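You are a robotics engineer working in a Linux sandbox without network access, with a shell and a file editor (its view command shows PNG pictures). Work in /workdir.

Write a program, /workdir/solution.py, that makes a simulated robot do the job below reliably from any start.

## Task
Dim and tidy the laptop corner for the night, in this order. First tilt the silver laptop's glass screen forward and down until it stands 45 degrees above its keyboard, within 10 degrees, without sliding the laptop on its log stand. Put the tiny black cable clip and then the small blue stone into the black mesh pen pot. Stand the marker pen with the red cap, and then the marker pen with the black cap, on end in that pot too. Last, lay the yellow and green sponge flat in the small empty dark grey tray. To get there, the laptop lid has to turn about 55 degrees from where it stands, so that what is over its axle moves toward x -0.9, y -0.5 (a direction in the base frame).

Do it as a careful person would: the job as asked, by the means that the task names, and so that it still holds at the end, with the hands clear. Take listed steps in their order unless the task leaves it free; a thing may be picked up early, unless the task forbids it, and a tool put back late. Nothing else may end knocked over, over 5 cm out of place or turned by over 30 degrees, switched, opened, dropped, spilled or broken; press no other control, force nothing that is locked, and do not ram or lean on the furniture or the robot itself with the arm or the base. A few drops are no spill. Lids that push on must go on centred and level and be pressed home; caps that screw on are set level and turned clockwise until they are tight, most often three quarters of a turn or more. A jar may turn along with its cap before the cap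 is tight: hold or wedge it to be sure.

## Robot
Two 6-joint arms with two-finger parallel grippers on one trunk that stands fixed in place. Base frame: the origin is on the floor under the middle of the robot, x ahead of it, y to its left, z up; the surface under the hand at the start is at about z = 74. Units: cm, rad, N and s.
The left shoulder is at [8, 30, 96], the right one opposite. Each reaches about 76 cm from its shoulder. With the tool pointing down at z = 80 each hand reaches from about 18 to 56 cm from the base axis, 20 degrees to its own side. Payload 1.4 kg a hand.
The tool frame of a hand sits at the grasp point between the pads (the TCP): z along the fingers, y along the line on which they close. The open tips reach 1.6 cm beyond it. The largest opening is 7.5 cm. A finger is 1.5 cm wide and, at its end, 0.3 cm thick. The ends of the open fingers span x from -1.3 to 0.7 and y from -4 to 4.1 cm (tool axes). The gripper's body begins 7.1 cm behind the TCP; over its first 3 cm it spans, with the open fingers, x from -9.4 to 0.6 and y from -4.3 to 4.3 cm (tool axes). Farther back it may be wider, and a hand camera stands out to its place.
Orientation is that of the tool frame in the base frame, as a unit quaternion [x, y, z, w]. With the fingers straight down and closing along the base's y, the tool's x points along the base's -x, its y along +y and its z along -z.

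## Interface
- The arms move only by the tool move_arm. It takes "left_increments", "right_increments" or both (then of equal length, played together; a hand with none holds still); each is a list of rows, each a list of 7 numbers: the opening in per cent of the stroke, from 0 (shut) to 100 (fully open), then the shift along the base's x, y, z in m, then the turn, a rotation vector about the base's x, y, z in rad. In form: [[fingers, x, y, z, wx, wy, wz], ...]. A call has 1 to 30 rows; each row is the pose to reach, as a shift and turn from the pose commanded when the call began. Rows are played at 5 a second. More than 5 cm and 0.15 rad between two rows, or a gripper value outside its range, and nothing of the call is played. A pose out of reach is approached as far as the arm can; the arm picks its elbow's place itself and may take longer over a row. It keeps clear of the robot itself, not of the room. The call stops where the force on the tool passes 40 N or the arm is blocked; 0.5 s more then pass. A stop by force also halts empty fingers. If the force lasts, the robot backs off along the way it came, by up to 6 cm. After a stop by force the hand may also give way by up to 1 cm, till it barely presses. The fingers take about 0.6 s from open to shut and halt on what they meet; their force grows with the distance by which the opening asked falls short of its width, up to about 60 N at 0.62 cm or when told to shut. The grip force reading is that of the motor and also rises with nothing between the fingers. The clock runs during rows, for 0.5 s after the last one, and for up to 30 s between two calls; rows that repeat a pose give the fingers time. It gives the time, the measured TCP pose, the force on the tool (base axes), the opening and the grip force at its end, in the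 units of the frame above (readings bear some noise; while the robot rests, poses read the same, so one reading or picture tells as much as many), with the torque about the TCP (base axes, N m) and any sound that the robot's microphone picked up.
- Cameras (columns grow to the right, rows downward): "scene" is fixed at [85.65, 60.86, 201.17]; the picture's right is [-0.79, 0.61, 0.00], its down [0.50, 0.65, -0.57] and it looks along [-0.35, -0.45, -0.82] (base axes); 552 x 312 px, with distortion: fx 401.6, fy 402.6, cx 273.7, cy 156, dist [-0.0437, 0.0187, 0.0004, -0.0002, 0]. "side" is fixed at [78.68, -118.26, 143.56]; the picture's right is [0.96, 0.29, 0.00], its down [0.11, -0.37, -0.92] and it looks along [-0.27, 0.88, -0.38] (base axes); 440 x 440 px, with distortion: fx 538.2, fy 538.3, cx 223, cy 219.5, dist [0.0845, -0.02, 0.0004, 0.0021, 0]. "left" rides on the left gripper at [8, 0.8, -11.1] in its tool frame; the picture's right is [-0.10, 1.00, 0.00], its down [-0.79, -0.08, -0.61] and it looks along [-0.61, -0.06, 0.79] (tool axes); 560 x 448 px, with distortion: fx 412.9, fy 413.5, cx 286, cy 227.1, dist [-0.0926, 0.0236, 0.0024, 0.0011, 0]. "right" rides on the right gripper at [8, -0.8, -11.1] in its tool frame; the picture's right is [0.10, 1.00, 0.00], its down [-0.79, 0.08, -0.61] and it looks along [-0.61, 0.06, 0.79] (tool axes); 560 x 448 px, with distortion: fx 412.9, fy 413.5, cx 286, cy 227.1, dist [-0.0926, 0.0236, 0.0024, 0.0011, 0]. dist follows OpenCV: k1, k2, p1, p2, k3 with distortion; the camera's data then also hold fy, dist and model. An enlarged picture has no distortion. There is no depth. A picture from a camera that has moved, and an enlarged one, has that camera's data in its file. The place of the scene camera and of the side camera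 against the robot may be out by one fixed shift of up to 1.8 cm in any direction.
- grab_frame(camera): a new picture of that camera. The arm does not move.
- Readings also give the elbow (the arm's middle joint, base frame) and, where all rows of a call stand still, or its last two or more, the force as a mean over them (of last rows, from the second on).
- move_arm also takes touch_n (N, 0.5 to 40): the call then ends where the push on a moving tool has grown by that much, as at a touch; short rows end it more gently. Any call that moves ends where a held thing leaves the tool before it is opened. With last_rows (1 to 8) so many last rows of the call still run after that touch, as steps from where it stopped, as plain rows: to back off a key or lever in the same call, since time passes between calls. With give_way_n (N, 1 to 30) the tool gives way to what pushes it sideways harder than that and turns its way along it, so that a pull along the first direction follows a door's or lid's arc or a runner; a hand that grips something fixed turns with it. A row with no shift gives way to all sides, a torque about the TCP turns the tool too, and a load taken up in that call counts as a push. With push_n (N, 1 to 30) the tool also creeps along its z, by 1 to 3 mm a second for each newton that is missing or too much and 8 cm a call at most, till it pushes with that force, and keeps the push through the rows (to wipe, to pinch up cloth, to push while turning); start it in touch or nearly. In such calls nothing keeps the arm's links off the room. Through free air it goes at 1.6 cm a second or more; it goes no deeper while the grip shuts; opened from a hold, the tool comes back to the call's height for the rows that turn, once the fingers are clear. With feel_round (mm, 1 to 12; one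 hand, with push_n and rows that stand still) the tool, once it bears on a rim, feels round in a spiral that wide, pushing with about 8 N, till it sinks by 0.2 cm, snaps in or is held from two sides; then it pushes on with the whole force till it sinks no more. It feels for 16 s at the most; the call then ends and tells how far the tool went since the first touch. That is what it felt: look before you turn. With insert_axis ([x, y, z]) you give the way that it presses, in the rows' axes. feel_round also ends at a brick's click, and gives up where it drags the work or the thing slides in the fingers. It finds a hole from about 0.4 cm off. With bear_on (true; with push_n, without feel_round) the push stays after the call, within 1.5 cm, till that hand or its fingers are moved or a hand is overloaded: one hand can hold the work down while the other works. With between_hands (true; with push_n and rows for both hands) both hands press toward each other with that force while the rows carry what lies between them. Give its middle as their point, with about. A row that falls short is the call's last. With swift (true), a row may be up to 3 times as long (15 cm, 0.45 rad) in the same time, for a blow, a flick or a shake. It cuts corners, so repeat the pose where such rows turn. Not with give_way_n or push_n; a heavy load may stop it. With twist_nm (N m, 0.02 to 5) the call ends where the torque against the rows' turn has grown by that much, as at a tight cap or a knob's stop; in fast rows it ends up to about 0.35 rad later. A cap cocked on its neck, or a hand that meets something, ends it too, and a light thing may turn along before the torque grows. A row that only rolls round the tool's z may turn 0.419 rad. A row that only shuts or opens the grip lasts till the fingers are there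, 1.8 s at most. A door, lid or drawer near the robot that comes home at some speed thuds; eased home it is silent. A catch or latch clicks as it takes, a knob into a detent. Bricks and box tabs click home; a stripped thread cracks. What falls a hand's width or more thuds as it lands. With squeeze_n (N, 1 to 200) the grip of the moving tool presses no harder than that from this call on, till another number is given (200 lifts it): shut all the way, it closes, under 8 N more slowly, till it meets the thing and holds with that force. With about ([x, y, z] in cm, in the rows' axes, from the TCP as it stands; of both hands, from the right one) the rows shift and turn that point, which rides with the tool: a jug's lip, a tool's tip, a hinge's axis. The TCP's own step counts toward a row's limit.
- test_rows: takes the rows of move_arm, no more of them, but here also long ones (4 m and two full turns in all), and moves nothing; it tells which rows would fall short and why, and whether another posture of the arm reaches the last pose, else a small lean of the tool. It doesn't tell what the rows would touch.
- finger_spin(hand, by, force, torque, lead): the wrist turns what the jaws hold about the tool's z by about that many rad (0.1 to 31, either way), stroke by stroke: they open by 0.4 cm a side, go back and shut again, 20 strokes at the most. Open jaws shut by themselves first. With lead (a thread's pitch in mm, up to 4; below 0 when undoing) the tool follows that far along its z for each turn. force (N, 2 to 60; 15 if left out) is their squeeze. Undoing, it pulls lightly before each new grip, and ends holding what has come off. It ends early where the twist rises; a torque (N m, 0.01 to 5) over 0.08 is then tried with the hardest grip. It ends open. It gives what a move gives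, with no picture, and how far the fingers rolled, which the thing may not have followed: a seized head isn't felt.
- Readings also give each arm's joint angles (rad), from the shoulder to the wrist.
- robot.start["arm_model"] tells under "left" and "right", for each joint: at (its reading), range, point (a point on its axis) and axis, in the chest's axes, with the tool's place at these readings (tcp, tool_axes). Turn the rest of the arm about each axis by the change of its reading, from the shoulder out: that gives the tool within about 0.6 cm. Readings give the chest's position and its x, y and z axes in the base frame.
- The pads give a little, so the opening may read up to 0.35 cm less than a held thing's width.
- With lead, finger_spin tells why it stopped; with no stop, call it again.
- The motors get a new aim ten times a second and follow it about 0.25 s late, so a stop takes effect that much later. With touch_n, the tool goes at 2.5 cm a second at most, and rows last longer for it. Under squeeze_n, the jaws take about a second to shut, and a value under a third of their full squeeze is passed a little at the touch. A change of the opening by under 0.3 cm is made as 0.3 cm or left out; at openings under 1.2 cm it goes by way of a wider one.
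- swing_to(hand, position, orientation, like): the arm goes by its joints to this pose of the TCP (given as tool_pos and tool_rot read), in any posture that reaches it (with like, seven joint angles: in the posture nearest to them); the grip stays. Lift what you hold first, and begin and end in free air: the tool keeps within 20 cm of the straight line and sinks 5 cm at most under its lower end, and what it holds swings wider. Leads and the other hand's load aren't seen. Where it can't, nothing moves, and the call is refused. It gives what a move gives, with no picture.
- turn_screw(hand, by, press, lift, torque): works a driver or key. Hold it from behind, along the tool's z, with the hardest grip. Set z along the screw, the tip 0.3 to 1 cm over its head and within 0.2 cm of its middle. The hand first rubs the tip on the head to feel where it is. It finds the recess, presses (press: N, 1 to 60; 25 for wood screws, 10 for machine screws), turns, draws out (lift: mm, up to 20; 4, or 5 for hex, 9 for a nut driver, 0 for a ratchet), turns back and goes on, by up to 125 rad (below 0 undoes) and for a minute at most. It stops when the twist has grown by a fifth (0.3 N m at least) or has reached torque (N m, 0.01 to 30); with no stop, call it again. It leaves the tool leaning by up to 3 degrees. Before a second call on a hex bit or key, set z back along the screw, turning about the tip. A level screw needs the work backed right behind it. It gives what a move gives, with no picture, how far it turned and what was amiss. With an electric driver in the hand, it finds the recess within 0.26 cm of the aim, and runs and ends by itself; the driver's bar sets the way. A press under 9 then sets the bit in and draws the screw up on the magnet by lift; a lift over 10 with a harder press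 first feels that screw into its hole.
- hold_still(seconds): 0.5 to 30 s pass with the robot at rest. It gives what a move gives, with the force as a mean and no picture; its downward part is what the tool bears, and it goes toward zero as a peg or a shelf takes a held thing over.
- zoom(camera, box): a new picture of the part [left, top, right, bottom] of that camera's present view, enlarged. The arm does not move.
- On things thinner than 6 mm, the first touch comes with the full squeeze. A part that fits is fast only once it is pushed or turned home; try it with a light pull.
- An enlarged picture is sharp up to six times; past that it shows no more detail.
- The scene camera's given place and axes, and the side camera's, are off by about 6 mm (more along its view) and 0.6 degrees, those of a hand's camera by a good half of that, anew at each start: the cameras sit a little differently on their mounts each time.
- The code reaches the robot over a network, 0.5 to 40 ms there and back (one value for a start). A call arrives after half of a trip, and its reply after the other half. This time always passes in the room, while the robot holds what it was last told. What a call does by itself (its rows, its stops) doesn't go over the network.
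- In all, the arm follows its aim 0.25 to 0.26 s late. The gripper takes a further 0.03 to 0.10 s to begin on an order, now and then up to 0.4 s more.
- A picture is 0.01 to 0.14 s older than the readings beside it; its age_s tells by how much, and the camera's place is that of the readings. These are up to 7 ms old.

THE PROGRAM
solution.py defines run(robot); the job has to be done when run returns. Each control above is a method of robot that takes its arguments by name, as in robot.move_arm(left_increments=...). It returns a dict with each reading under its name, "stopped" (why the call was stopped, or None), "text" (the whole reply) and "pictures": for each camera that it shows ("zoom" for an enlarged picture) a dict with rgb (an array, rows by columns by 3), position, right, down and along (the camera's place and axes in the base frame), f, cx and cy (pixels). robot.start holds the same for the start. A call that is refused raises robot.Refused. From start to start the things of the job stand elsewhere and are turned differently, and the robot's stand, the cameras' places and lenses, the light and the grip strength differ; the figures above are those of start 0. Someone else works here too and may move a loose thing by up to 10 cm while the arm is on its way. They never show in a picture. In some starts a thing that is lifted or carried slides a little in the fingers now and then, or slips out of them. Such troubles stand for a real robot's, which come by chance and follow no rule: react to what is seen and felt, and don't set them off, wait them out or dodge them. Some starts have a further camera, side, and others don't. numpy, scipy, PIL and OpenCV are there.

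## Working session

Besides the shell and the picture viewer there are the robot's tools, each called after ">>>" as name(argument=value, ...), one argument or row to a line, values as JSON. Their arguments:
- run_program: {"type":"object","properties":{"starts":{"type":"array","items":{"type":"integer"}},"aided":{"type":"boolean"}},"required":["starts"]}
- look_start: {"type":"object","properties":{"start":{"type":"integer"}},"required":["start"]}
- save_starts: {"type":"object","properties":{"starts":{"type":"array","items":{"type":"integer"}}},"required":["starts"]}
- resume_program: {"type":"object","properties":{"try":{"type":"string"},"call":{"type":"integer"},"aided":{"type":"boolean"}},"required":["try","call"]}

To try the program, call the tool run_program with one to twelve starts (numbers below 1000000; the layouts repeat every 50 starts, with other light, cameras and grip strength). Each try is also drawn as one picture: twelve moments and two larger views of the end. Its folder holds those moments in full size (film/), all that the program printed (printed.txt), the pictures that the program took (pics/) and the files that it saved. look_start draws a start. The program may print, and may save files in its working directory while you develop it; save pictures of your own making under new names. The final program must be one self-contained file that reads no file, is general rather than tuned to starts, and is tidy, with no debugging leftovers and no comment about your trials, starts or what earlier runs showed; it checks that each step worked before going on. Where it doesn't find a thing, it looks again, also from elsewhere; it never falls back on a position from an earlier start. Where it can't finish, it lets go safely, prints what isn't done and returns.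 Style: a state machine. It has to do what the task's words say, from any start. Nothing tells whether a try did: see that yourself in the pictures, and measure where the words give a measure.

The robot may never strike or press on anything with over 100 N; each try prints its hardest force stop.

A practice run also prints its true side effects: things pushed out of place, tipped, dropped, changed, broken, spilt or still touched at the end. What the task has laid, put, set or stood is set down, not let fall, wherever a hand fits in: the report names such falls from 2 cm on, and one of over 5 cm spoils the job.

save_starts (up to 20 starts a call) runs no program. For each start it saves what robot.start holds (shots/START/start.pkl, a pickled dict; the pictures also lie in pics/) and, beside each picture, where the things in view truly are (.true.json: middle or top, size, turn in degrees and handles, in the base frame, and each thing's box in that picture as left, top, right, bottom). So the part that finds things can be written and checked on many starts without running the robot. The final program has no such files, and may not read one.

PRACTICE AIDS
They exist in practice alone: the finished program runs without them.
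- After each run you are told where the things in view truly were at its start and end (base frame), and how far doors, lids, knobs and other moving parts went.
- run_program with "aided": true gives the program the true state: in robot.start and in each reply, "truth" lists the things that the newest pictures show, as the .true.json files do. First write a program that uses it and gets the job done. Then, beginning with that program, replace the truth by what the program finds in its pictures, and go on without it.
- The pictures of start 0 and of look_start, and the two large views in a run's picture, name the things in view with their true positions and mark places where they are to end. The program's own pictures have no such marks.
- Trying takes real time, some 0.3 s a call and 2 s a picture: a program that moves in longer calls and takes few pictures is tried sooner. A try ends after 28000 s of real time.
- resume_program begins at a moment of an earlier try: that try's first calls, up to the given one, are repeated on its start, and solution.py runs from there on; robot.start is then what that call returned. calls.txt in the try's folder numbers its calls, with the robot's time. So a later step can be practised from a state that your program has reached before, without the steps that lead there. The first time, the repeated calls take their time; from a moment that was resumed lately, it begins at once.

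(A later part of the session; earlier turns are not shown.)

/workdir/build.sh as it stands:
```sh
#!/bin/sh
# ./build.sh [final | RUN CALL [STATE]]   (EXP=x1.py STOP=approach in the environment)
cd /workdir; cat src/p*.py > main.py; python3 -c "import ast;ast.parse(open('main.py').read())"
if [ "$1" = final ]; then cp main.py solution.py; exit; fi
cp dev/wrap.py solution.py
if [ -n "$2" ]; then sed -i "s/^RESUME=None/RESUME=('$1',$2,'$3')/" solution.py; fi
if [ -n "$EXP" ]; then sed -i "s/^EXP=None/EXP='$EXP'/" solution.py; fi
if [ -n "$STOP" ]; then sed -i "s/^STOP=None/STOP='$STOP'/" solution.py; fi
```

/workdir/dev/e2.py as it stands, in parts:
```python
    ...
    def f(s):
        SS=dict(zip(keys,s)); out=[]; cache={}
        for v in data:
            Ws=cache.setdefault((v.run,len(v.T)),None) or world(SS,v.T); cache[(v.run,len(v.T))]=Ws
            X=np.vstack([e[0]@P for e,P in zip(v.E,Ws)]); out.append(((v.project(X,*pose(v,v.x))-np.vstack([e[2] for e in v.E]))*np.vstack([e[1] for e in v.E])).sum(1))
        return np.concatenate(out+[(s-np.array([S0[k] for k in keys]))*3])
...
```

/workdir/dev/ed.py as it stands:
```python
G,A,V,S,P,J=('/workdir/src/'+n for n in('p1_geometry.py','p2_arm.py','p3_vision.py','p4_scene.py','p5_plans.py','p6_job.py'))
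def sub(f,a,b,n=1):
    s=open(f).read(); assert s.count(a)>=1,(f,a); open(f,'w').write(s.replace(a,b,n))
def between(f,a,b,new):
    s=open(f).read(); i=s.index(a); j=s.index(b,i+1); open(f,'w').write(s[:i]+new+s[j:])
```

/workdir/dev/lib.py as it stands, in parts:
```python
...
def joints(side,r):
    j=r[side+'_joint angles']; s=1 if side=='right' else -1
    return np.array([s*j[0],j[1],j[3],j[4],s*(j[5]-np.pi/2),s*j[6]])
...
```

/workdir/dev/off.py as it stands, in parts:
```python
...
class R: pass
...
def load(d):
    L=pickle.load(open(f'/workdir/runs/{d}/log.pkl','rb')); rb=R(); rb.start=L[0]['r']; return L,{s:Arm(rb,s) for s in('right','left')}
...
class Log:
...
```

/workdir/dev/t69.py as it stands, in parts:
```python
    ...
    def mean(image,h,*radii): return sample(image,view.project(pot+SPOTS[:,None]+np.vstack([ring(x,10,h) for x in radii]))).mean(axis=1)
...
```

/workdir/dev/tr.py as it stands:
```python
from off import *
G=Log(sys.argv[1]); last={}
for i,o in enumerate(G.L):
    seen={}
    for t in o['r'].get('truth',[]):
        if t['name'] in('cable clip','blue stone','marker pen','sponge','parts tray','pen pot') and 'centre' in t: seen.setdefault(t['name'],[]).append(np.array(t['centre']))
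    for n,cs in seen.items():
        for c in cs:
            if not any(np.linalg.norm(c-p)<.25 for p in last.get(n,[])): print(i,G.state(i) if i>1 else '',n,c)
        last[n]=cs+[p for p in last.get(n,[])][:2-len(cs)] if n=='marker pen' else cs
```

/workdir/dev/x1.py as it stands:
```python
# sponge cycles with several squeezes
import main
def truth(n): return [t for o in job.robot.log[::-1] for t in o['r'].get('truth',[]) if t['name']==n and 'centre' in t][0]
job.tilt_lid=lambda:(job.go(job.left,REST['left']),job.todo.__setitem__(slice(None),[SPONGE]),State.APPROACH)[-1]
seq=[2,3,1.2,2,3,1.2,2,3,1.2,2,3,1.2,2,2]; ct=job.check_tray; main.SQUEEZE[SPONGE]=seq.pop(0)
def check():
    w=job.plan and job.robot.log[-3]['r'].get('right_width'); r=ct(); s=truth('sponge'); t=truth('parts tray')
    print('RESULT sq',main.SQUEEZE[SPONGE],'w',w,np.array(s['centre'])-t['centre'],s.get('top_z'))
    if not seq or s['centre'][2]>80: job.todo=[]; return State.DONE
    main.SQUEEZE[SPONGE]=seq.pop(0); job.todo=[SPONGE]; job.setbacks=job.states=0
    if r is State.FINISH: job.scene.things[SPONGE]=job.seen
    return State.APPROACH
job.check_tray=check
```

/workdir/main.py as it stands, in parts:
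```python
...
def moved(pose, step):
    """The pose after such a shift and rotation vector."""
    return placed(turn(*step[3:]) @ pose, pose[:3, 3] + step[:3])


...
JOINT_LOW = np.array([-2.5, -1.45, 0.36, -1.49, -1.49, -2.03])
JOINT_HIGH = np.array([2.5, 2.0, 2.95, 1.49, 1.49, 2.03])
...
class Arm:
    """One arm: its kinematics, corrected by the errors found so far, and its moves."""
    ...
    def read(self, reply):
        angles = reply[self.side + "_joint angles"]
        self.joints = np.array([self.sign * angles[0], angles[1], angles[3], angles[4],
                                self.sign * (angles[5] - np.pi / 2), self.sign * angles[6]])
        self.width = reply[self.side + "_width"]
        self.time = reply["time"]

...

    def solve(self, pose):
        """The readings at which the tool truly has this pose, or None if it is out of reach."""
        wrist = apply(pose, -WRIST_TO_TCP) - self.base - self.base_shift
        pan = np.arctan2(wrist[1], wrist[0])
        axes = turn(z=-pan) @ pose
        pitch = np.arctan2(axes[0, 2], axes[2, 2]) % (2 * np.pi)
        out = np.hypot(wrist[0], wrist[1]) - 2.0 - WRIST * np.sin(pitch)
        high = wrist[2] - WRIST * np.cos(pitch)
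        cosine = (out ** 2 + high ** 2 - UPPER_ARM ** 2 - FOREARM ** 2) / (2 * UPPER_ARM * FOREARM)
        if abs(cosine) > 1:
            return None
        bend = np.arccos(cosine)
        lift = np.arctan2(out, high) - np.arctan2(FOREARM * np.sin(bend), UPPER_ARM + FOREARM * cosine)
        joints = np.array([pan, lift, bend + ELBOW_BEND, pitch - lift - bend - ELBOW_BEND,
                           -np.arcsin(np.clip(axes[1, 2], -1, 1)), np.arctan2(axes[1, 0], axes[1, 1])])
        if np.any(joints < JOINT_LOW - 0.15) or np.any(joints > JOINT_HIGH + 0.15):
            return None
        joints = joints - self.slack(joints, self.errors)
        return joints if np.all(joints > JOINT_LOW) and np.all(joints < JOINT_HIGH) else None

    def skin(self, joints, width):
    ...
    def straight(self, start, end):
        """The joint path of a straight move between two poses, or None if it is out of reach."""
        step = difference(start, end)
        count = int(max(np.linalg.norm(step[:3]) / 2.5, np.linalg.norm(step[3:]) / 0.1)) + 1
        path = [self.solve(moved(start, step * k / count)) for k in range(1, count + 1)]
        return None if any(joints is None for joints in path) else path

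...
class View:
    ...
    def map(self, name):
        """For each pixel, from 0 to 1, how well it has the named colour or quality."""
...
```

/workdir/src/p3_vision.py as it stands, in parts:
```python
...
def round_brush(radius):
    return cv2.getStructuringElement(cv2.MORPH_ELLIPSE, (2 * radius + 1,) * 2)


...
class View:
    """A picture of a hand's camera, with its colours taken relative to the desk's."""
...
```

```bash
cd /workdir && cat src/p5_plans.py
```

```text
# ------------------------------------------------------------------------------------ plans

CLUTTER_HEIGHT = 6.5                 # taken for whatever stands on the desk and is not known
AMPLE = 2.5                          # more clearance than this is no better
ARMS_APART = 2.5                     # the robot halts an arm this near to the other
HOVER = 6.0
HOOK = (FINGER_EDGE, 0, -1.5)        # the point of the fingers that draws the lid


@dataclass
class Hold:
    """A thing in the hand: its pose in tool axes and, for a marker, which end is its foot."""
    kind: Kind
    pose: np.ndarray
    foot: int = 0
    width: float = 0.0

    def __post_init__(self):
        """The fingers centre what they grip, and square it up if it is long."""
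        inside = (0, 0, self.kind.size[2] / 2)
        middle, side = apply(self.pose, inside), self.pose[:3, 1]
        if self.kind in (*MARKERS, SPONGE):
            self.pose = turn(*np.cross(side, (0, np.sign(side[1]), 0))) @ self.pose
        self.pose = placed(self.pose, middle * [1, 0, 1], inside)

    def parts(self):
        return [apply(self.pose, part.points) for part in self.kind.parts]

    def ends(self):
        """A marker's foot and head in tool axes."""
        return apply(self.pose, [(end * MARKER_END, 0, MARKER_AXIS) for end in (self.foot, -self.foot)])

    def spheres(self):
        length, width, height = self.kind.size
        radius = min(width, height) / 2
        xs = np.linspace(radius - length / 2, length / 2 - radius, int(length / radius) - 1)
        points = list(product(xs, {radius - width / 2, width / 2 - radius}, (height / 2,)))
        return np.c_[apply(self.pose, points), np.full(len(points), radius)]


def find_held(view, tool, hold):
    """The hold of a marker as the other hand's camera shows it, or None. It may have turned between the fingers."""
    grip = np.array([apply(invert(hold.pose), (0, 0, 0))[0], 0, MARKER_AXIS])
    kind = replace(hold.kind, parts=tuple(replace(part, points=part.points - grip) for part in hold.kind.parts))
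    camera, view.camera = view.camera, invert(tool @ hold.pose @ shift(*grip)) @ view.camera
    leeway = np.array([0.7, 0.5, 0.7, 0.04, 0.1])
    fits = [refine(Thing(kind, (x, 0, 0, 0, pitch), "tone"), [view], (12, 7, 4), leeway)
            for x in (0, -0.9, 0.9) for pitch in np.arange(-7, 8) * 0.09]
    quality, best = max(((edge_match(marker, [view]) - np.abs(marker.state) @ (0.03, 0.03, 0.03, 0, 0.1), marker)
                         for marker in fits), key=lambda fit: fit[0])
    view.camera = camera
    print("held", round(quality, 2), best.state)
    return replace(hold, pose=hold.pose @ shift(*grip) @ best.pose @ shift(*-grip)) if quality > 0.4 else None


def resting(kind, pose):
    return Thing(kind, (*pose[:2, 3], DESK, np.arctan2(pose[1, 0], pose[0, 0]), 0))


@dataclass
class Plan:
    """A pose for the tool, how good it is and how far the fingers are open there."""
    score: float
    pose: np.ndarray
    opening: float = 0.0
    hold: Hold = None
    heading: float = 0.0             # for a marker, the way in which the hand faces
    way_in: list = None              # its foot's places, from the pot's middle, with its directions there ...
    way_up: list = None              # ... and the same once the foot is down


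def best_of(plans):
    return max(filter(None, plans), key=lambda plan: plan.score, default=None)


def outside(excess):
    """The signed distance from a box, given by how much a point exceeds it along each axis."""
    return np.linalg.norm(np.maximum(excess, 0), axis=-1) + np.minimum(excess.max(axis=-1), 0)


class Room:
    """Everything that an arm and its load have to keep clear of."""

    def __init__(self, scene, arm, hold=None, ignore=()):
        self.arm, self.scene = arm, scene
        self.load = hold.spheres() if hold else np.zeros((0, 4))
        self.pot = scene.things.get(POT)
        boxes = [(shift(0, 0, 75.5), (35, 86, 20))]           # the robot halts an arm this near to its own stand
        for kind, thing in scene.things.items():
            if kind is LID:
                level = shift(*thing.state[:3]) @ turn(z=thing.state[3])
                boxes.append((level @ shift(10.5, 0, -5.2), (24.5, LID_WIDTH + 1, 11)))
                if kind not in ignore:
                    boxes.append((thing.pose @ shift(x=LID_LENGTH / 2), (LID_LENGTH + 0.5, LID_WIDTH + 0.5, 1.4)))
            elif kind is not POT and kind not in ignore:
                boxes.append((thing.pose @ shift(z=kind.size[2] / 2), kind.size))
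        self.boxes = np.array([invert(pose)[:3] for pose, _ in boxes])
        self.halves = np.array([size for _, size in boxes]) / 2
        other = next(other for other in scene.arms if other is not arm)
        fingers = [(*apply(other.tool(), (x, y * other.width, z)), radius)
                   for x, z, radius in ((-0.5, 0, 1.8), (-2.5, -4, 3.3)) for y in (-0.5, 0.5)]
        markers = [(*point + self.pot.state[:3], MARKER_RADIUS) for points in scene.standing.values() for point in points]
        self.spheres = np.r_[other.skin(other.joints, other.width)[-25:], fingers] + [0, 0, 0, ARMS_APART]
        self.spheres = np.vstack([self.spheres, *markers])

    def distances(self, points):
        """How far each point is from the nearest thing, the desk's top aside."""
        local = np.einsum("bij,pj->pbi", self.boxes[..., :3], points) + self.boxes[..., 3]
        distances = [outside(np.abs(local) - self.halves).min(axis=1),
                     outside(np.c_[self.scene.from_clutter(points), points[:, 2] - DESK - CLUTTER_HEIGHT]),
                     (np.linalg.norm(points[:, None] - self.spheres[:, :3], axis=2) - self.spheres[:, 3]).min(axis=1)]
        if self.pot:
            radius = np.linalg.norm(points[:, :2] - self.pot.state[:2], axis=1)
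            wall = np.abs(radius - POT_RADIUS + POT_WALL / 2) - POT_WALL / 2
            distances.append(outside(np.c_[wall, points[:, 2] - DESK - POT_HEIGHT]))
        return np.min(distances, axis=0)

    def clearance(self, joints, width, landing=False):
        """The least gap round the arm and its load. On landing, load and fingertips may meet the desk."""
        skin = self.arm.skin(joints, width)
        hand = skin[:-7]
        column = np.linalg.norm(hand[:, :2] - self.arm.base[:2], axis=1) - hand[:, 3] - 5 - 2 * ramp(hand[:, 2], 108, 102)
        if not landing:
            skin = np.r_[skin, np.c_[apply(self.arm.tool(joints), self.load[:, :3]), self.load[:, 3]]]
        above = skin[:, 2] - skin[:, 3] - DESK + (skin[:, 3] < 1.3) * (AMPLE if landing else 0)
        return min((self.distances(skin[:, :3]) - skin[:, 3]).min(), above.min(), column.min())

    def gap(self, poses, width, landing=False):
        """The least clearance in these poses, up to what is ample; below 0 if one is out of reach."""
        gap = AMPLE
        for pose in poses:
            joints = self.arm.solve(pose)
            if joints is None or gap < 0:
                return -99.0
            limit = np.minimum(joints - JOINT_LOW, JOINT_HIGH - joints).min()
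            gap = min(gap, 30 * limit, max(0.35, 25 * (joints[2] - STRETCHED)), self.clearance(joints, width, landing))
        return gap

    def raised(self, joints, height, width):
        """The readings at which the hand has risen by up to a height, drawing back where that keeps it clearer."""
        arm, best = self.arm, (-np.inf, joints)
        for share, back in product((1, 0.5), (0, 4, 8)):
            option = arm.solve(shift(*(height * share * UP - back * toward(joints[0]))) @ arm.tool(joints))
            if option is not None and option[2] > STRETCHED + 0.1:
                gaps = np.minimum([self.clearance(step, width) for step in np.linspace(joints, option, 6)[1:]], AMPLE)
                best = max(best, (gaps.min() + gaps.mean() + 2 * share - 0.1 * back, option), key=lambda rise: rise[0])
        return best[1]

    def route(self, goal, width):
        """A joint path to the goal that keeps clear of everything."""
        arm = self.arm

        def margin(path):
            steps = [arm.joints] + arm.subdivide(arm.joints, path, 2.5)
            gaps = np.array([self.clearance(joints, width) for joints in steps])
            count = np.arange(len(steps))
            needed = np.minimum(np.minimum(gaps[0] + 0.5 * count, gaps[-1] + 0.5 * count[::-1]), AMPLE + 1)
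            return (gaps - needed).min() + 0.4

        hubs = [arm.solve(placed(pointing(0, tilt), arm.base + (x, 0, 4))) for x, tilt in ((28, 0.3), (32, 0.9))]
        paths = chain([[goal]], ([self.raised(arm.joints, height, width), *hub, self.raised(goal, height, width), goal]
                                 for hub in ([], hubs[:1], hubs[1:]) for height in (4, 9, 15)))
        best = (-np.inf, None)
        for path in paths:
            best = max(best, (margin(path), path), key=lambda option: option[0])
            if best[0] >= 0:
                break
        if best[0] < -2.0:
            raise Cornered("there is no clear way")
        return best[1]

    def distrust(self, pose):
        """What a pose loses by being like those that have failed."""
        steps = [difference(pose, failed) for failed in self.scene.failures]
        return sum(2 * np.exp(-np.linalg.norm(step[:3]) / 2 - np.linalg.norm(step[3:]) / 0.3) for step in steps)

    def bearing(self, point):
        return np.arctan2(*(point[:2] - self.arm.base[:2])[::-1])


def share_in_view(arm, pose, hidden, points):
    """The share of these points that the camera would show in a pose of the tool."""
    return np.mean(sample(hidden, project(arm.lens, pose @ arm.camera_mount(), points), outside=1) == 0)


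def viewpoints(room, thing, width, load=(), like=None):
    """Poses from which the hand's camera sees a thing well, the best first; if possible, turned like a given one."""
    arm, corners = room.arm, apply(thing.pose, thing.kind.points)
    hidden, mount, middle = hand_mask(arm, width, load), arm.camera_mount(), corners.mean(axis=0)
    marks = np.r_[corners, (corners + np.roll(corners, 4, axis=0)) / 2]
    turns = [(pointing(room.bearing(middle) + turned, tilt), 2 + abs(turned))
             for turned in (0, -0.5, 0.5, -1.0, 1.0) for tilt in (-0.15, 0.05, 0.25, 0.45)]
    plans = []
    for (pose, cost), distance, pixel in product(turns + ([] if like is None else [(like, 0)]), (23, 28, 34, 41),
                                                 ((286, 100), (286, 135), (130, 120), (440, 120))):
        ray = np.linalg.solve(arm.lens, (*pixel, 1))
        pose = placed(pose, middle, apply(mount, distance * ray / np.linalg.norm(ray)))
        shown = share_in_view(arm, pose, hidden, marks)
        if shown < 0.6 or room.gap([pose], width) < AMPLE:
            continue
        sight = np.linspace(middle, apply(pose, mount[:3, 3]), 12)[1:7]
        blocked = thing.kind is not POT and room.distances(sight + [0, 0, 1.5]).min() < 1.5
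        plans.append(Plan(20 * shown - 0.1 * distance - cost - abs(pixel[0] - 286) / 200 - 5 * blocked, pose))
    poses = []
    for plan in sorted(plans, key=lambda plan: -plan.score):
        if all(np.linalg.norm((plan.pose @ mount - pose @ mount)[:2, 3]) > 11 for pose in poses):
            poses.append(plan.pose)
    return poses


def watchpoints(room, tool, hold):
    """Poses from which a hand's camera sees, from the side, the other hand hold a marker over the pot."""
    arm, pot = room.arm, room.pot
    points = np.r_[pot.state[:3] + ring(5, 8, POT_HEIGHT), pot.state[:3] + ring(4, 4), np.linspace(*apply(tool, hold.ends()), 6)]
    hidden, mount = hand_mask(arm, STROKE), arm.camera_mount()
    middle, plans = pot.state[:3] + (POT_HEIGHT + 2) * UP, []
    for heading, tilt, distance, row in product(
            np.arange(-1.6, -0.1, 0.2), (0.2, 0.35, 0.5, 0.65, 0.8), (27, 32, 38, 45, 53), (150, 190)):
        ray = np.linalg.solve(arm.lens, (286, row, 1))
        pose = placed(pointing(heading, tilt), middle, apply(mount, distance * ray / np.linalg.norm(ray)))
        shown = share_in_view(arm, pose, hidden, points)
        gap = room.gap([pose, shift(z=3) @ pose, shift(y=-2) @ pose], STROKE) if shown > 0.85 else 0
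        if gap < 1.2:
            continue
        eye = apply(pose, mount[:3, 3])
        blocked = np.mean((room.distances(np.linspace(points[:-1], eye, 16)[4:].reshape(-1, 3)) < 1).reshape(12, -1).any(axis=0))
        sight = (middle - eye) / distance
        sideways = abs(sight @ tool[:3, 1]) / np.linalg.norm(sight[:2])
        plans.append(Plan(10 * (shown - blocked) + 5 * sideways + 2 * gap - 0.07 * distance - 4 * abs(sight[2] + 0.6), pose))
    return [plan.pose for plan in sorted(plans, key=lambda plan: -plan.score)]


def pinch(spot, heading, tilt, lean, tip_height, opening):
    """The pose whose fingers close on a spot, with their lowest corner this high above the desk."""
    pose = turn(z=heading) @ turn(x=lean) @ pointing(0, tilt)
    tips = DESK + tip_height + FINGER_EDGE * abs(np.sin(tilt)) + opening / 2 * abs(np.sin(lean))
    return placed(pose, spot, (0, 0, TIP - (spot[2] - tips) / -pose[2, 2]))


def grasps(room, thing):
    """The ways to take a thing from the desk."""
    kind, yaw = thing.kind, thing.state[3]
    if kind in MARKERS:
        ways = [((end * (MARKER_END - 1.9), 0, MARKER_AXIS), yaw + (end < 0) * np.pi, -end, 0.2 * (end < 0))
                for end in (1, -1)]
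        ways += [((0, 0, MARKER_AXIS), yaw + turned, 0, 0) for turned in (0, np.pi)]
        tip_height, openings = 0.1, (4.6, 3.5)
    elif kind is SPONGE:
        ways = [((x, 0, 2.3), yaw + turned, 0, 0.3 * abs(x)) for x in (0, -2, 2) for turned in (0, np.pi)]
        tip_height, openings = 1.6, (STROKE,)
    elif kind is STONE:
        ways = [((0, 0, 1.2), yaw + turned, 0, 0.8 * abs(np.sin(turned))) for turned in np.arange(12) * np.pi / 6]
        tip_height, openings = 0.3, (5.6, 4.8)
    else:
        ways = [((0, 0, 0.7), yaw + turned, 0, 0.5 * abs(np.sin(turned))) for turned in np.arange(4) * np.pi / 2]
        tip_height, openings = 0.15, (4.6, 3.8)
    plans = []
    for (spot, heading, foot, cost), tilt, lean, opening in product(
            ways, (-0.42, -0.28, -0.14, 0, 0.14, 0.28, 0.42, 0.6), (0,) if kind is SPONGE else (0, -0.2, 0.2), openings):
        pose = pinch(apply(thing.pose, spot), heading, tilt, lean, thing.state[2] - DESK + tip_height, opening)
        gap = room.gap([pose, shift(z=HOVER) @ pose], opening, landing=True)
        if gap > 0:
            cost += 0.3 * (openings[0] - opening) + 5 * abs(lean) + (0 if kind in MARKERS else 1.5 * abs(tilt))
            cost += 0.2 * abs(wrapped(heading - room.bearing(thing.state)))
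            cost += room.distrust(pose)
            plans.append(Plan(gap - cost, pose, opening, Hold(kind, invert(pose) @ thing.pose, foot, kind.size[1])))
    return sorted(plans, key=lambda plan: -plan.score)


def plan_lowering(room, hold):
    """The pose that holds a small thing as deep in the pot as the fingers can go and open. The far side
    is best: it leaves the near side of the floor to the markers."""
    rim, opening = np.r_[room.pot.state[:2], DESK + POT_HEIGHT], hold.width + 0.7
    options = product((0, -0.3, 0.3), (0.25, 0.4, 0.55, 0.7, 0.85), np.arange(0.5, 4.1, 0.5), (0, 0.6, 1.2, 1.8))
    best = None
    for score, turned, tilt, depth, far in sorted(((o[2] + 1.3 * o[3] - abs(o[0]), *o) for o in options), reverse=True):
        if best and best.score > score + 8:
            break
        heading = room.bearing(rim) + turned
        pose = placed(pointing(heading, tilt), rim - depth * UP + far * toward(heading), (0, 0, TIP))
        gap = room.gap([pose, shift(z=depth + 3) @ pose], opening)
        if gap > 0.3:
            best = best_of((best, Plan(score + 10 * min(gap, 0.8) - room.distrust(pose), pose, opening)))
    return best


def floor_room(scene, spots):
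    """How much room a marker's foot has at these spots of the pot's floor."""
    taken = [(*spot, 1.75 if kind is STONE else 1.3) for kind, spot in scene.lying.items()]
    taken += [(*points[0, :2], MARKER_RADIUS - 0.1) for points in scene.standing.values()]
    taken = np.array(taken + [(*spot, 0.6) for spot in scene.blocked] + [(99, 99, 0)])
    return (np.linalg.norm(spots[:, None, :2] - taken[:, :2], axis=2) - taken[:, 2]).min(axis=1) - MARKER_RADIUS


def landings(scene, bearing):
    """Spots by the pot's wall at which a marker's foot may come down, with their scores. The first
    marker leaves a good spot to the second, if it can a nearer one."""
    spots = ring(2.8, 24, POT_FLOOR)
    free = floor_room(scene, spots)
    scores = 4 * np.tanh(1.2 * free + 0.25)
    if not scene.standing:
        left = np.minimum(free, np.linalg.norm(spots[:, None] - spots, axis=2) - 2.4)
        second = (2.5 * np.tanh(1.2 * left + 0.25) - 0.15 * spots @ toward(bearing)).max(axis=1)
        scores += second - second.max()
    return zip(spots, scores)


def beside_marker(scene, way):
    """What a marker's way scores by keeping clear of one that stands in the pot. A nudge does little harm."""
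    swept = np.array([foot + np.linspace(0, 1.4, 12)[:, None] * lean for foot, lean in way]).reshape(-1, 1, 3)
    gaps = [np.linalg.norm(swept - other, axis=-1).min() - 2 * MARKER_RADIUS for other in scene.standing.values()]
    return min(gaps + [1.0]) + 2 * min(gaps + [0.0])


def ways_in(scene, spot):
    """The ways, with their scores, on which a marker's foot goes from over the rim to a spot of the floor."""
    heights = (5.4, 4.2, 2.4, 0.6, -1.3) if scene.standing else (3.0, 1.8, 0.6, -1.3)
    for entry, share in product(np.r_[ring(2.1, 12, POT_HEIGHT), ring(1.1, 6, POT_HEIGHT)], (0.5, 0.8)):
        gate, lean = entry * [share, share, 1], entry - spot
        places = [gate + height * UP for height in heights] + [(entry + spot) / 2 + 1.2 * UP]
        way = [(place, lean) for place in places + [spot + height * UP for height in (3.2, 1.3, 0)]]
        past = min([np.linalg.norm((gate - other[-1])[:2]) - 2.9 for other in scene.standing.values()] + [0])
        if np.linalg.norm(lean[:2]) < 3.6:
            cost = 2 * np.linalg.norm(gate[:2]) * (share - 0.5) + 0.4 * np.linalg.norm((entry - 0.4 * spot)[:2])
            yield beside_marker(scene, way[3:]) + 3 * past - cost, way


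def ways_up(scene, spot, bearing):
    """The ways, with their scores, on which a marker's foot slides inward from a spot and its head goes toward
    the rim, where it comes to rest. The first marker sweeps the middle of the floor clear on its way."""
    for inward, turned in product((0.42, 0.65, 0.8), (0, 0.6, -0.6, 1.2, -1.2, 2.0, -2.0, np.pi)):
        foot, rest = spot * [inward, inward, 1], apply(turn(z=turned), spot * [0.82, 0.82, 0]) + POT_HEIGHT * UP
        swept, lean = foot if scene.standing else spot * [0.12, 0.12, 1], rest - foot
        way = [(swept + 0.4 * UP, lean), (foot + 0.4 * UP, lean), (foot, lean)]
        crowded = -min(floor_room(scene, foot[None])[0] + 0.3, 0) if scene.standing else -0.3 * rest @ toward(bearing)
        yield beside_marker(scene, way) - 0.8 * np.linalg.norm(lean[:2]) - 4 * inward - crowded, way


def standing_pose(hold, heading, foot, lean):
    """The pose that holds a marker with its foot at a place and its head in a direction from there."""
    ends = hold.ends()
    axis = (ends[1] - ends[0]) / (2 * MARKER_END)
    pose = pointing(heading, np.arctan2(-axis[0], -axis[2]))
    return placed(turn(*np.cross(pose[:3, :3] @ axis, lean / np.linalg.norm(lean))) @ pose, foot, ends[0])


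def plan_standing(scene, room, hold):
    """The way on which a marker goes to a free spot of the pot's floor and is set upright there."""
    middle, opening = room.pot.state[:3], hold.width + 1.6
    bearing = room.bearing(middle)

    def first_clear(ways, heading, steps):
        for score, way in ways:
            poses = (standing_pose(hold, heading, middle + way[step][0], way[step][1]) for step in steps)
            gap = room.gap(poses, opening, landing=True)
            if gap > 0.25:
                return score + 2 * min(gap, 1.0), way
        return -np.inf, None

    options = []
    for spot, score in landings(scene, bearing):
        inward, upward = (sorted(ways, key=lambda way: -way[0])[:10]
                          for ways in (ways_in(scene, spot), ways_up(scene, spot, bearing)))
        options += [(score - 0.5 * abs(turned), inward, upward, bearing + turned) for turned in (0, -0.35, 0.35, -0.7, 0.7)]
    best = None
    for score, inward, upward, heading in sorted(options, key=lambda o: -(o[0] + o[1][0][0] + o[2][0][0]))[:60]:
        if best and best.score > score + inward[0][0] + upward[0][0] + 3.2:
            break
        up_score, way_up = first_clear(upward, heading, (-1, 0))
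        in_score, way_in = first_clear(inward if way_up else (), heading, (-1, 0, -5, -3))
        if way_in:
            pose = standing_pose(hold, heading, middle + way_in[-1][0], way_in[-1][1])
            score += in_score + up_score - room.distrust(pose)
            best = best_of((best, Plan(score, pose, opening, None, heading, way_in, way_up)))
    return best


def plan_laying(room, hold, tray):
    """The pose that lays the sponge in the tray. Where the arm must lean to reach it, the near edge lands first."""
    near = np.sign(apply(invert(tray.pose), room.arm.base)[1])
    edge = near * SPONGE.size[1] / 2
    plans = []
    for turned, lean, along in product((0, np.pi), (0, 0.1, 0.2, 0.3, 0.4), (0, -0.7, 0.7)):
        rest = shift(along, edge - 0.6 * near * lean, TRAY_FLOOR) @ turn(x=-near * lean) @ shift(y=-edge) @ turn(z=turned)
        pose = tray.pose @ rest @ invert(hold.pose)
        gap = room.gap([pose, shift(z=HOVER) @ pose], STROKE, landing=True)
        if gap > 0.3:
            plans.append(Plan(min(gap, 1.5) - 6 * lean - 0.7 * abs(along) - room.distrust(pose), pose, STROKE))
    return best_of(plans)


def plan_placing(scene, arm, hold):
    """The pose that takes a held thing to where it belongs, or None."""
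    if hold.kind is SPONGE:
        return plan_laying(Room(scene, arm, hold, (SPONGE, TRAY)), hold, scene.things[TRAY])
    room = Room(scene, arm, hold, (hold.kind,))
    if hold.kind in MARKERS:
        return plan_standing(scene, room, hold) if hold.foot else None
    return plan_lowering(room, hold)


def plan_grasp(scene, arm, thing):
    """The best way to take a thing, and whether the thing can then be placed without taking it anew."""
    in_tray = scene.things[TRAY].covers(thing.state[:3], 0)
    options = grasps(Room(scene, arm, ignore=(thing.kind, TRAY if in_tray else None)), thing)
    if thing.kind in (CLIP, STONE) or not options:
        return next(iter(options), None), True
    firsts = {}
    for option in options:
        firsts.setdefault(tuple(np.round(option.hold.pose[[0, 0, 2], [3, 0, 0]] * [0.5, 1, 10])), option)
    pairs = ((option, plan_placing(scene, arm, option.hold)) for option in firsts.values())
    direct = best_of(islice((replace(option, score=option.score + placing.score) for option, placing in pairs if placing), 5))
    return (direct, True) if direct else (options[0], False)


def plan_setting_down(room, hold, count=12):
    """Poses that put a held thing back on a bare part of the desk, lying as it lay before."""
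    plans = []
    for x, y, yaw in product(np.arange(29, 48, 3), np.arange(-45, -10, 3), np.arange(8) * np.pi / 4):
        rest = shift(x, y, DESK + 0.1) @ turn(z=yaw)
        pose = rest @ invert(hold.pose)
        spheres = hold.spheres()
        free = (room.distances(apply(pose, spheres[:, :3])) - spheres[:, 3]).min()
        if free > 1.5:
            plans.append(Plan(min(free, 4.0) - 0.05 * np.hypot(x - 36, y + 28), pose, hold.width + 1.6))
    plans.sort(key=lambda plan: -plan.score)
    reachable = (plan for plan in plans if room.gap([plan.pose, shift(z=HOVER) @ plan.pose], plan.opening, True) > 1)
    return list(islice(reachable, count))


def plan_tilting(room, lid, angle):
    """Poses in which a finger's straight edge hooks over the lid's top edge and draws it to an angle. The
    steeper the fingers, the better they hook; the nearer the lid's middle, the less they turn the laptop."""
    options = product((0, -5, -8), (0, -0.15, -0.3, -0.45), np.linspace(0.6, 1.3, 8))
    for along, turned, tilt in sorted(options, key=lambda o: 0.004 * o[0] ** 2 + o[1] ** 2 + max(o[2], 3 * o[2] - 2.2)):
        poses = []
        for share in np.linspace(0, 1, 14):
            now = (lid.state[4] + 3 * DEG) * (1 - share) + angle * share
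            edge = apply(thing_pose(np.r_[lid.state[:4], now]), (LID_LENGTH, along, 0.3))
            pose = pointing(lid.state[3] + np.pi + turned, tilt * (1 - share) + 0.8 * share)
            poses.append(placed(pose, edge, HOOK))
        poses = [shift(z=4.5) @ poses[0], *poses, shift(z=5) @ poses[-1]]
        if room.gap(poses, 0) >= AMPLE:
            return poses
    return None
```

```bash
cd /workdir/dev && python3 calls.py 040_start52 162 180 | cut -c1-250; cat t86.py; cat ../src/p1_geometry.py | head -60
```

```text
162 l 5 g100 [ 0.13  0.5  -1.75]  -> [ 31.16   6.77 105.79] w 7.5 F [ 1.8 -3.1  2.4]  
163 grab_frame ['stand']
164 r 5 g0 [ 0.88  0.26 -1.37]  -> [54.09 -1.65 98.57] w 1.59 F [-4.  -0.3  1.2]  
165 r 6 g0 [-0.05 -0.18 -2.09] {'touch_n': 18.0} -> [54.22 -1.75 97.05] w 1.59 F [-0.2  0.1  1.6]  
166 r 6 g0 [-0.2   0.29 -1.95] {'touch_n': 18.0} -> [54.19 -1.62 95.01] w 1.59 F [0.2 0.4 2.6]  
167 r 6 g0 [ 0.04  0.04 -1.72] {'touch_n': 18.0} -> [54.17 -1.52 93.31] w 1.59 F [0.4 0.6 2.6]  
168 r 6 g0 [-1.11 -0.89 -2.3 ] {'touch_n': 18.0} -> [52.96 -2.31 91.1 ] w 1.59 F [0.  1.  0.9]  
169 r 6 g0 [-1.09 -1.   -2.84] {'touch_n': 18.0} -> [52.18 -3.35 88.01] w 1.59 F [-0.3  0.6  2.6]  
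170 r 5 g0 [ 0.2   0.04 -1.19] {'touch_n': 18.0} -> [52.02 -3.38 86.64] w 1.59 F [-3.1 -0.2  2.6]  
171 r 6 g0 [ 0.05  0.28 -1.58] {'touch_n': 18.0} -> [52.24 -3.09 85.92] w 1.59 F [-2.7 -1.7  2.8]  
172 r 5 g0 [-0.99 -0.32 -0.71]  -> [51.54 -3.2  85.95] w 1.59 F [-0.2 -0.3  4.7]  
173 r 5 g0 [ 0.62 -0.21 -0.4 ] {'touch_n': 18.0} -> [52.09 -3.23 85.92] w 1.59 F [-2.2 -1.2  5.4]  
174 r 5 g0 [-0.78  0.02 -0.97] {'touch_n': 18.0} -> [52.06 -3.2  85.9 ] w 1.59 F [-0.5  2.   3.5]  ['recover']
175 r 10 g0 [0.04 0.01 6.74]  -> [51.21 -3.54 88.98] w 1.59 F [ 2.4  1.1 -3.4]  
176 l 30 g100 [-7.14 41.41 -5.39]  -> [ 24.01  48.32 100.58] w 7.5 F [3.1 1.2 2.1]  
177 l 5 g100 [-0.11 -0.39 -2.49]  -> [23.86 47.81 97.97] w 7.5 F [2.2 3.3 1.7]  
178 r 4 g0 [0. 0. 0.] {'squeeze_n': 25} -> [51.2  -3.56 89.  ] w 1.59 F [ 2.4  1.  -3.3]  ['aim', 'set_down']
179 r 30 g0 [ -2.86 -16.31   8.06]  -> [ 48.01 -19.72  96.76] w 1.59 F [ 1.5 -0.1 -2.6]  
180 r 23 g0 [-13.65 -11.7  -15.28]  -> [ 34.77 -31.46  82.53] w 1.59 F [1.  0.3 1.8]  
from off import *
import zlib,snap
def job(run,call,k=0):
    first,data=pickle.load(open(f'/workdir/runs/{run}/snaps.pkl','rb'))[int(call)][k]
    return first,snap.loads(zlib.decompress(data),R())
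if __name__=='__main__':
    Sn=pickle.load(open(f'/workdir/runs/036_start12/snaps.pkl','rb'))
    for c,l in Sn.items():
        for k,(n,_) in enumerate(l):
            if n=='tilt_lid':
                _,D=job('036_start12',c,k); S=D['scene']; L=D['left']; lid=S.things[LID]; room=Room(S,L,None,(LID,)); print(c,lid.state,L.errors[:6],L.base_shift)
                for along,turned in product((0,-5),(0,-.15,-.3)):
                    o=[]
                    for tilt in np.arange(.8,1.45,.1):
                        now=lid.state[4]+3*DEG; edge=apply(thing_pose(np.r_[lid.state[:4],now]),(LID_LENGTH,along,.3)); p=placed(pointing(lid.state[3]+np.pi+turned,tilt),edge,HOOK)
                        j=L.solve(shift(z=4.5)@p); o.append((round(room.gap([shift(z=4.5)@p,p],0),1), None if j is None else j[2:4].round(2).tolist()))
                    print(along,turned,[(float(a),b) for a,b in o])
    S,A=D['scene'],D['right']
    print([A.solve(stance(*v)) for v in((50,-30,96,.3,.35),(46,-16,97,.9,.35))])
"""Dim and tidy the laptop corner for the night.

The left hand tilts the laptop's lid. The right hand then puts the clip and the stone into the
pen pot, stands the two markers in it and lays the sponge in the tray.

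Things are found by fitting their outlines in the pictures of the hand cameras. All pictures are
adjusted together with the errors of the arms' joints, so the arms calibrate themselves as they
look. A state machine (class Job) runs the steps and checks each before it goes on.

Lengths are in cm, angles in rad; a pose is a 4 x 4 matrix in the base frame.
"""
from contextlib import suppress
from dataclasses import dataclass, replace
from enum import Enum, auto
from functools import lru_cache
from itertools import chain, islice, product

import cv2
import numpy as np
from scipy import fft
from scipy.optimize import least_squares
from scipy.spatial.transform import Rotation

DEG = np.pi / 180
UP = np.array([0.0, 0.0, 1.0])
DESK = 74.0


# --------------------------------------------------------------------------------- geometry

def turn(x=0.0, y=0.0, z=0.0):
    """The pose that turns by this rotation vector."""
    pose = np.eye(4)
    pose[:3, :3] = cv2.Rodrigues(np.array([x, y, z], float))[0]
    return pose


def shift(x=0.0, y=0.0, z=0.0):
    """The pose that shifts by this vector."""
    pose = np.eye(4)
    pose[:3, 3] = x, y, z
    return pose


def apply(pose, points):
    return np.asarray(points, float) @ pose[:3, :3].T + pose[:3, 3]


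def invert(pose):
    back = np.eye(4)
    back[:3, :3] = pose[:3, :3].T
    back[:3, 3] = -pose[:3, 3] @ pose[:3, :3]
    return back


def placed(pose, point, at=(0, 0, 0)):
    """The pose with the same orientation whose local point `at` lies on `point`."""
    return shift(*(point - apply(pose, at))) @ pose
```

```bash
cd /workdir/dev && cat > t91.py <<'E'
from off import *
G=Log('040_start52'); a=Arm(G.rb,'right')
for i in range(168,177):
    o=G.L[i]
    if 'right_width' in o['r']: a.read(o['r']); print(i,a.joints.round(3))
print(JOINT_LOW,JOINT_HIGH)
print([ (j['at'],j['range']) for j in G.rb.start['arm_model']['right']['joints']] if 'joints' in G.rb.start['arm_model']['right'] else G.rb.start['arm_model']['right'])
E
python3 t91.py; python3 tr.py 040_start52 | cut -c1-200 | tail -30
```

```text
168 [ 0.29  0.75  1.98 -1.17 -0.91  0.05]
169 [ 0.27  0.83  2.02 -1.28 -0.92  0.05]
170 [ 0.27  0.87  2.01 -1.33 -0.94  0.06]
171 [ 0.27  0.92  1.99 -1.38 -0.93  0.05]
172 [ 0.27  0.93  2.02 -1.47 -0.94  0.03]
173 [ 0.27  0.95  2.   -1.5  -0.94  0.03]
174 [ 0.27  0.95  2.   -1.49 -0.94  0.03]
175 [ 0.27  0.76  2.07 -1.25 -0.93  0.01]
176 [ 0.27  0.76  2.07 -1.25 -0.93  0.01]
[-2.5  -1.45  0.36 -1.49 -1.49 -2.03] [2.5  2.   2.95 1.49 1.49 2.03]
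{'at': [0.00087, 0.46688, 0.0, 1.62909, 1.04214, 1.56329, -0.00524], 'range': [[-2.58309, 3.01942], [-1.53589, 2.05949], [0.0, 0.0], [0.03491, 3.05433], [-1.53589, 1.53589], [0.03491, 3.10669], [-2.05949, 2.05949]], 'point': [[6.0, -30.0, -4.09], [8.0, -30.0, 0.0], [8.0, -30.0, 0.0], [19.88, -29.99, 23.57], [44.09, -29.97, 16.48], [48.07, -29.97, 9.1], [44.13, -29.94, 5.55]], 'axis': [[0.0, 0.0, 1.0], [-0.0008, 1.0, 0.0], [0.0, 0.0, 0.0], [-0.0008, 1.0, 0.0], [-0.0008, 1.0, 0.0], [-1.0, -0.0008, -0.0035], [0.0035, 0.0076, -1.0]], 'slides': [False, False, False, False, False, False, False], 'tcp': [39.78, -29.87, -7.56], 'tool_axes': [[-1.0, -0.006, -0.0036], [-0.006, 1.0, 0.0076], [0.0035, 0.0076, -1.0]]}
210 stand pen pot [53.4 -4.1 78.9]
210 stand blue stone [52.9 -1.9 75.6]
210 stand marker pen [54.3 -6.  81.2]
210 stand marker pen [55.  -3.3 82.7]
212 stand cable clip [55.5 -5.3 75.2]
212 stand marker pen [52.5 -3.8 94.3]
213 aim marker pen [ 49.2 -16.9  89.4]
215 aim marker pen [39.1 -2.  87.6]
217 offer marker pen [52.5 -3.7 96.2]
219 stand marker pen [53.  -3.6 94.5]
220 stand marker pen [52.9 -3.4 93. ]
221 stand marker pen [53.2 -3.4 91.2]
222 stand marker pen [52.9 -3.4 89.2]
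223 stand marker pen [51.9 -4.  87. ]
224 stand marker pen [51.3 -4.1 84.3]
225 stand marker pen [51.4 -4.1 82.4]
226 stand marker pen [51.3 -4.  81.2]
227 stand marker pen [51.5 -4.5 81.5]
228 stand marker pen [51.4 -4.5 81.2]
279 grasp sponge [32.  -7.5 75.6]
280 grasp sponge [32.4 -7.  81.9]
281 aim sponge [ 39.  -13.2  88.9]
282 aim sponge [ 42.1 -16.4  91.1]
284 lay sponge [ 55.6 -16.8  82.2]
285 lay sponge [ 55.7 -16.8  80.6]
286 lay sponge [ 55.6 -17.   78.9]
287 lay sponge [ 55.7 -17.   77.6]
288 lay sponge [ 55.7 -17.   76.3]
289 release sponge [ 55.6 -17.   76.7]
290 release sponge [ 55.5 -17.   76. ]
```

```bash
cd /workdir && cat > /tmp/e.py <<'E'
from ed import *
sub(A,'''    def solve(self, pose):
        """The readings at which the tool truly has this pose, or None if it is out of reach."""
''','''    def solve(self, pose, give=0.0):
        """The readings at which the tool truly has this pose, or None if it is out of reach. A joint
        may stop short of it by the angle `give`."""
''')
sub(A,'''        return joints if np.all(joints > JOINT_LOW) and np.all(joints < JOINT_HIGH) else None
''','''        reached = np.clip(joints, JOINT_LOW, JOINT_HIGH)
        return reached if np.abs(reached - joints).max() <= give else None
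''')
sub(A,'''        path = [self.solve(moved(start, step * k / count)) for k in range(1, count + 1)]''','''        path = [self.solve(moved(start, step * k / count), give=0.06) for k in range(1, count + 1)]''')
E
PYTHONPATH=dev python3 /tmp/e.py && ./build.sh; ls shots | wc -l; du -sh shots runs; df -h /workdir | tail -1
```

```text
40
148M	shots
5.1G	runs
/dev/vda        252G  6.9G   75G   9% /
```

>>> save_starts(
  starts=[100,101,102,103,104,105,106,107,108,109,110,111,113,114,115,116,117,118,119,120],
)

```text
shots/100: start.pkl, pics/000_scene.true.json, pics/000_right.true.json, pics/000_left.true.json, pics/000_side.true.json
shots/101: start.pkl, pics/000_scene.true.json, pics/000_right.true.json, pics/000_left.true.json, pics/000_side.true.json
shots/102: start.pkl, pics/000_scene.true.json, pics/000_right.true.json, pics/000_left.true.json, pics/000_side.true.json
shots/103: start.pkl, pics/000_scene.true.json, pics/000_right.true.json, pics/000_left.true.json, pics/000_side.true.json
shots/104: start.pkl, pics/000_scene.true.json, pics/000_right.true.json, pics/000_left.true.json, pics/000_side.true.json
shots/105: start.pkl, pics/000_scene.true.json, pics/000_right.true.json, pics/000_left.true.json, pics/000_side.true.json
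shots/106: start.pkl, pics/000_scene.true.json, pics/000_right.true.json, pics/000_left.true.json, pics/000_side.true.json
shots/107: start.pkl, pics/000_scene.true.json, pics/000_right.true.json, pics/000_left.true.json, pics/000_side.true.json
shots/108: start.pkl, pics/000_scene.true.json, pics/000_right.true.json, pics/000_left.true.json, pics/000_side.true.json
shots/109: start.pkl, pics/000_scene.true.json, pics/000_right.true.json, pics/000_left.true.json, pics/000_side.true.json
shots/110: start.pkl, pics/000_scene.true.json, pics/000_right.true.json, pics/000_left.true.json, pics/000_side.true.json
shots/111: start.pkl, pics/000_scene.true.json, pics/000_right.true.json, pics/000_left.true.json, pics/000_side.true.json
shots/113: start.pkl, pics/000_scene.true.json, pics/000_right.true.json, pics/000_left.true.json, pics/000_side.true.json
shots/114: start.pkl, pics/000_scene.true.json, pics/000_right.true.json, pics/000_left.true.json, pics/000_side.true.json
shots/115: start.pkl, pics/000_scene.true.json, pics/000_right.true.json, pics/000_left.true.json, pics/000_side.true.json
shots/116: start.pkl, pics/000_scene.true.json, pics/000_right.true.json, pics/000_left.true.json, pics/000_side.true.json
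shots/117: start.pkl, pics/000_scene.true.json, pics/000_right.true.json, pics/000_left.true.json, pics/000_side.true.json
shots/118: start.pkl, pics/000_scene.true.json, pics/000_right.true.json, pics/000_left.true.json, pics/000_side.true.json
shots/119: start.pkl, pics/000_scene.true.json, pics/000_right.true.json, pics/000_left.true.json, pics/000_side.true.json
shots/120: start.pkl, pics/000_scene.true.json, pics/000_right.true.json, pics/000_left.true.json, pics/000_side.true.json
```

>>> save_starts(
  starts=[121,122,123,124,125,126,127,128,129,130,131,132,133,134,135,136,137,138,139,150],
)

```text
shots/121: start.pkl, pics/000_scene.true.json, pics/000_right.true.json, pics/000_left.true.json, pics/000_side.true.json
shots/122: start.pkl, pics/000_scene.true.json, pics/000_right.true.json, pics/000_left.true.json, pics/000_side.true.json
shots/123: start.pkl, pics/000_scene.true.json, pics/000_right.true.json, pics/000_left.true.json, pics/000_side.true.json
shots/124: start.pkl, pics/000_scene.true.json, pics/000_right.true.json, pics/000_left.true.json, pics/000_side.true.json
shots/125: start.pkl, pics/000_scene.true.json, pics/000_right.true.json, pics/000_left.true.json, pics/000_side.true.json
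shots/126: start.pkl, pics/000_scene.true.json, pics/000_right.true.json, pics/000_left.true.json, pics/000_side.true.json
shots/127: start.pkl, pics/000_scene.true.json, pics/000_right.true.json, pics/000_left.true.json, pics/000_side.true.json
shots/128: start.pkl, pics/000_scene.true.json, pics/000_right.true.json, pics/000_left.true.json, pics/000_side.true.json
shots/129: start.pkl, pics/000_scene.true.json, pics/000_right.true.json, pics/000_left.true.json, pics/000_side.true.json
shots/130: start.pkl, pics/000_scene.true.json, pics/000_right.true.json, pics/000_left.true.json, pics/000_side.true.json
shots/131: start.pkl, pics/000_scene.true.json, pics/000_right.true.json, pics/000_left.true.json, pics/000_side.true.json
shots/132: start.pkl, pics/000_scene.true.json, pics/000_right.true.json, pics/000_left.true.json, pics/000_side.true.json
shots/133: start.pkl, pics/000_scene.true.json, pics/000_right.true.json, pics/000_left.true.json, pics/000_side.true.json
shots/134: start.pkl, pics/000_scene.true.json, pics/000_right.true.json, pics/000_left.true.json, pics/000_side.true.json
shots/135: start.pkl, pics/000_scene.true.json, pics/000_right.true.json, pics/000_left.true.json, pics/000_side.true.json
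shots/136: start.pkl, pics/000_scene.true.json, pics/000_right.true.json, pics/000_left.true.json, pics/000_side.true.json
shots/137: start.pkl, pics/000_scene.true.json, pics/000_right.true.json, pics/000_left.true.json, pics/000_side.true.json
shots/138: start.pkl, pics/000_scene.true.json, pics/000_right.true.json, pics/000_left.true.json, pics/000_side.true.json
shots/139: start.pkl, pics/000_scene.true.json, pics/000_right.true.json, pics/000_left.true.json, pics/000_side.true.json
shots/150: start.pkl, pics/000_scene.true.json, pics/000_right.true.json, pics/000_left.true.json, pics/000_side.true.json
```

>>> save_starts(
  starts=[57,58,60,63,69,70,72,73,77,80,82,83,88,157,158,160,163,169,170,172],
)

```text
shots/57: start.pkl, pics/000_scene.true.json, pics/000_right.true.json, pics/000_left.true.json, pics/000_side.true.json
shots/58: start.pkl, pics/000_scene.true.json, pics/000_right.true.json, pics/000_left.true.json, pics/000_side.true.json
shots/60: start.pkl, pics/000_scene.true.json, pics/000_right.true.json, pics/000_left.true.json, pics/000_side.true.json
shots/63: start.pkl, pics/000_scene.true.json, pics/000_right.true.json, pics/000_left.true.json, pics/000_side.true.json
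shots/69: start.pkl, pics/000_scene.true.json, pics/000_right.true.json, pics/000_left.true.json, pics/000_side.true.json
shots/70: start.pkl, pics/000_scene.true.json, pics/000_right.true.json, pics/000_left.true.json, pics/000_side.true.json
shots/72: start.pkl, pics/000_scene.true.json, pics/000_right.true.json, pics/000_left.true.json, pics/000_side.true.json
shots/73: start.pkl, pics/000_scene.true.json, pics/000_right.true.json, pics/000_left.true.json, pics/000_side.true.json
shots/77: start.pkl, pics/000_scene.true.json, pics/000_right.true.json, pics/000_left.true.json, pics/000_side.true.json
shots/80: start.pkl, pics/000_scene.true.json, pics/000_right.true.json, pics/000_left.true.json, pics/000_side.true.json
shots/82: start.pkl, pics/000_scene.true.json, pics/000_right.true.json, pics/000_left.true.json, pics/000_side.true.json
shots/83: start.pkl, pics/000_scene.true.json, pics/000_right.true.json, pics/000_left.true.json, pics/000_side.true.json
shots/88: start.pkl, pics/000_scene.true.json, pics/000_right.true.json, pics/000_left.true.json, pics/000_side.true.json
shots/157: start.pkl, pics/000_scene.true.json, pics/000_right.true.json, pics/000_left.true.json, pics/000_side.true.json
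shots/158: start.pkl, pics/000_scene.true.json, pics/000_right.true.json, pics/000_left.true.json, pics/000_side.true.json
shots/160: start.pkl, pics/000_scene.true.json, pics/000_right.true.json, pics/000_left.true.json, pics/000_side.true.json
shots/163: start.pkl, pics/000_scene.true.json, pics/000_right.true.json, pics/000_left.true.json, pics/000_side.true.json
shots/169: start.pkl, pics/000_scene.true.json, pics/000_right.true.json, pics/000_left.true.json, pics/000_side.true.json
shots/170: start.pkl, pics/000_scene.true.json, pics/000_right.true.json, pics/000_left.true.json, pics/000_side.true.json
shots/172: start.pkl, pics/000_scene.true.json, pics/000_right.true.json, pics/000_left.true.json, pics/000_side.true.json
```

```bash
cd /workdir/dev && cat > t92.py <<'E'
from off import *
import os
rows=[]
for s in sorted(map(int,os.listdir('/workdir/shots'))):
    rb=R(); rb.start=pickle.load(open(f'/workdir/shots/{s}/start.pkl','rb'))
    a=Arm(rb,'right'); p=rb.start['pictures']['right']; v=View(a,p)
    g=p['rgb'].astype(np.float32); 
    desk=cv2.erode((v.map('desk')>.9).astype(np.uint8),round_brush(4))>0
    hp=g-cv2.GaussianBlur(g,(0,0),1.5); noise=hp[desk].std() if desk.sum()>100 else 0
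    gg=cv2.GaussianBlur(g.mean(axis=2),(0,0),.7); gr=np.hypot(cv2.Sobel(gg,-1,1,0),cv2.Sobel(gg,-1,0,1))/8; g2=cv2.GaussianBlur(g.mean(axis=2),(0,0),3); gr2=np.hypot(cv2.Sobel(g2,-1,1,0),cv2.Sobel(g2,-1,0,1))/8
    sharp=np.percentile(gr,99.7)/np.percentile(gr2,99.3)
    L=rb.start['pictures']['left']['rgb']
    d=v.desk_colour; rows.append((s,d[1],d[0]/d[1],d[2]/d[1],noise/d[1]*100,sharp,np.percentile(L.min(axis=2),97),p['f']))
A=np.array(rows)
for k,n in enumerate(('green','r/g','b/g','noise%','sharp','left97','f'),1):
    o=A[A[:,k].argsort()]; f=lambda o:' '.join(f'{int(r[0])}:{r[k]:.2f}' for r in o)
    print(n,'|',f(o[:6]),'| med %.2f |'%np.median(A[:,k]),f(o[-6:]))
E
python3 t92.py
```

```text
green | 73:105.00 163:111.00 170:113.00 28:116.00 33:117.00 169:117.00 | med 137.00 | 108:154.00 136:156.00 20:158.00 15:161.00 120:181.00 57:188.00
r/g | 69:0.93 128:0.93 138:0.95 119:0.95 37:0.96 73:0.96 | med 1.01 | 135:1.05 83:1.06 5:1.06 105:1.07 10:1.07 11:1.14
b/g | 11:0.87 80:0.88 170:0.89 83:0.89 126:0.90 104:0.90 | med 0.93 | 102:0.97 21:0.97 117:0.97 124:0.98 128:0.99 119:1.01
noise% | 12:0.69 135:0.81 24:0.81 128:0.83 109:0.88 9:0.88 | med 1.31 | 158:2.06 32:2.08 10:2.54 110:2.59 160:2.81 60:2.82
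sharp | 8:2.39 4:2.40 126:2.43 13:2.44 39:2.45 132:2.45 | med 2.79 | 110:3.11 134:3.11 14:3.12 34:3.13 32:3.14 101:3.20
left97 | 23:94.00 108:94.00 8:98.00 169:102.00 111:105.00 158:106.00 | med 159.00 | 135:196.00 109:197.00 57:200.00 9:204.00 172:207.00 7:212.00
f | 0:412.90 1:412.90 2:412.90 3:412.90 4:412.90 5:412.90 | med 412.90 | 158:412.90 160:412.90 163:412.90 169:412.90 170:412.90 172:412.90
```

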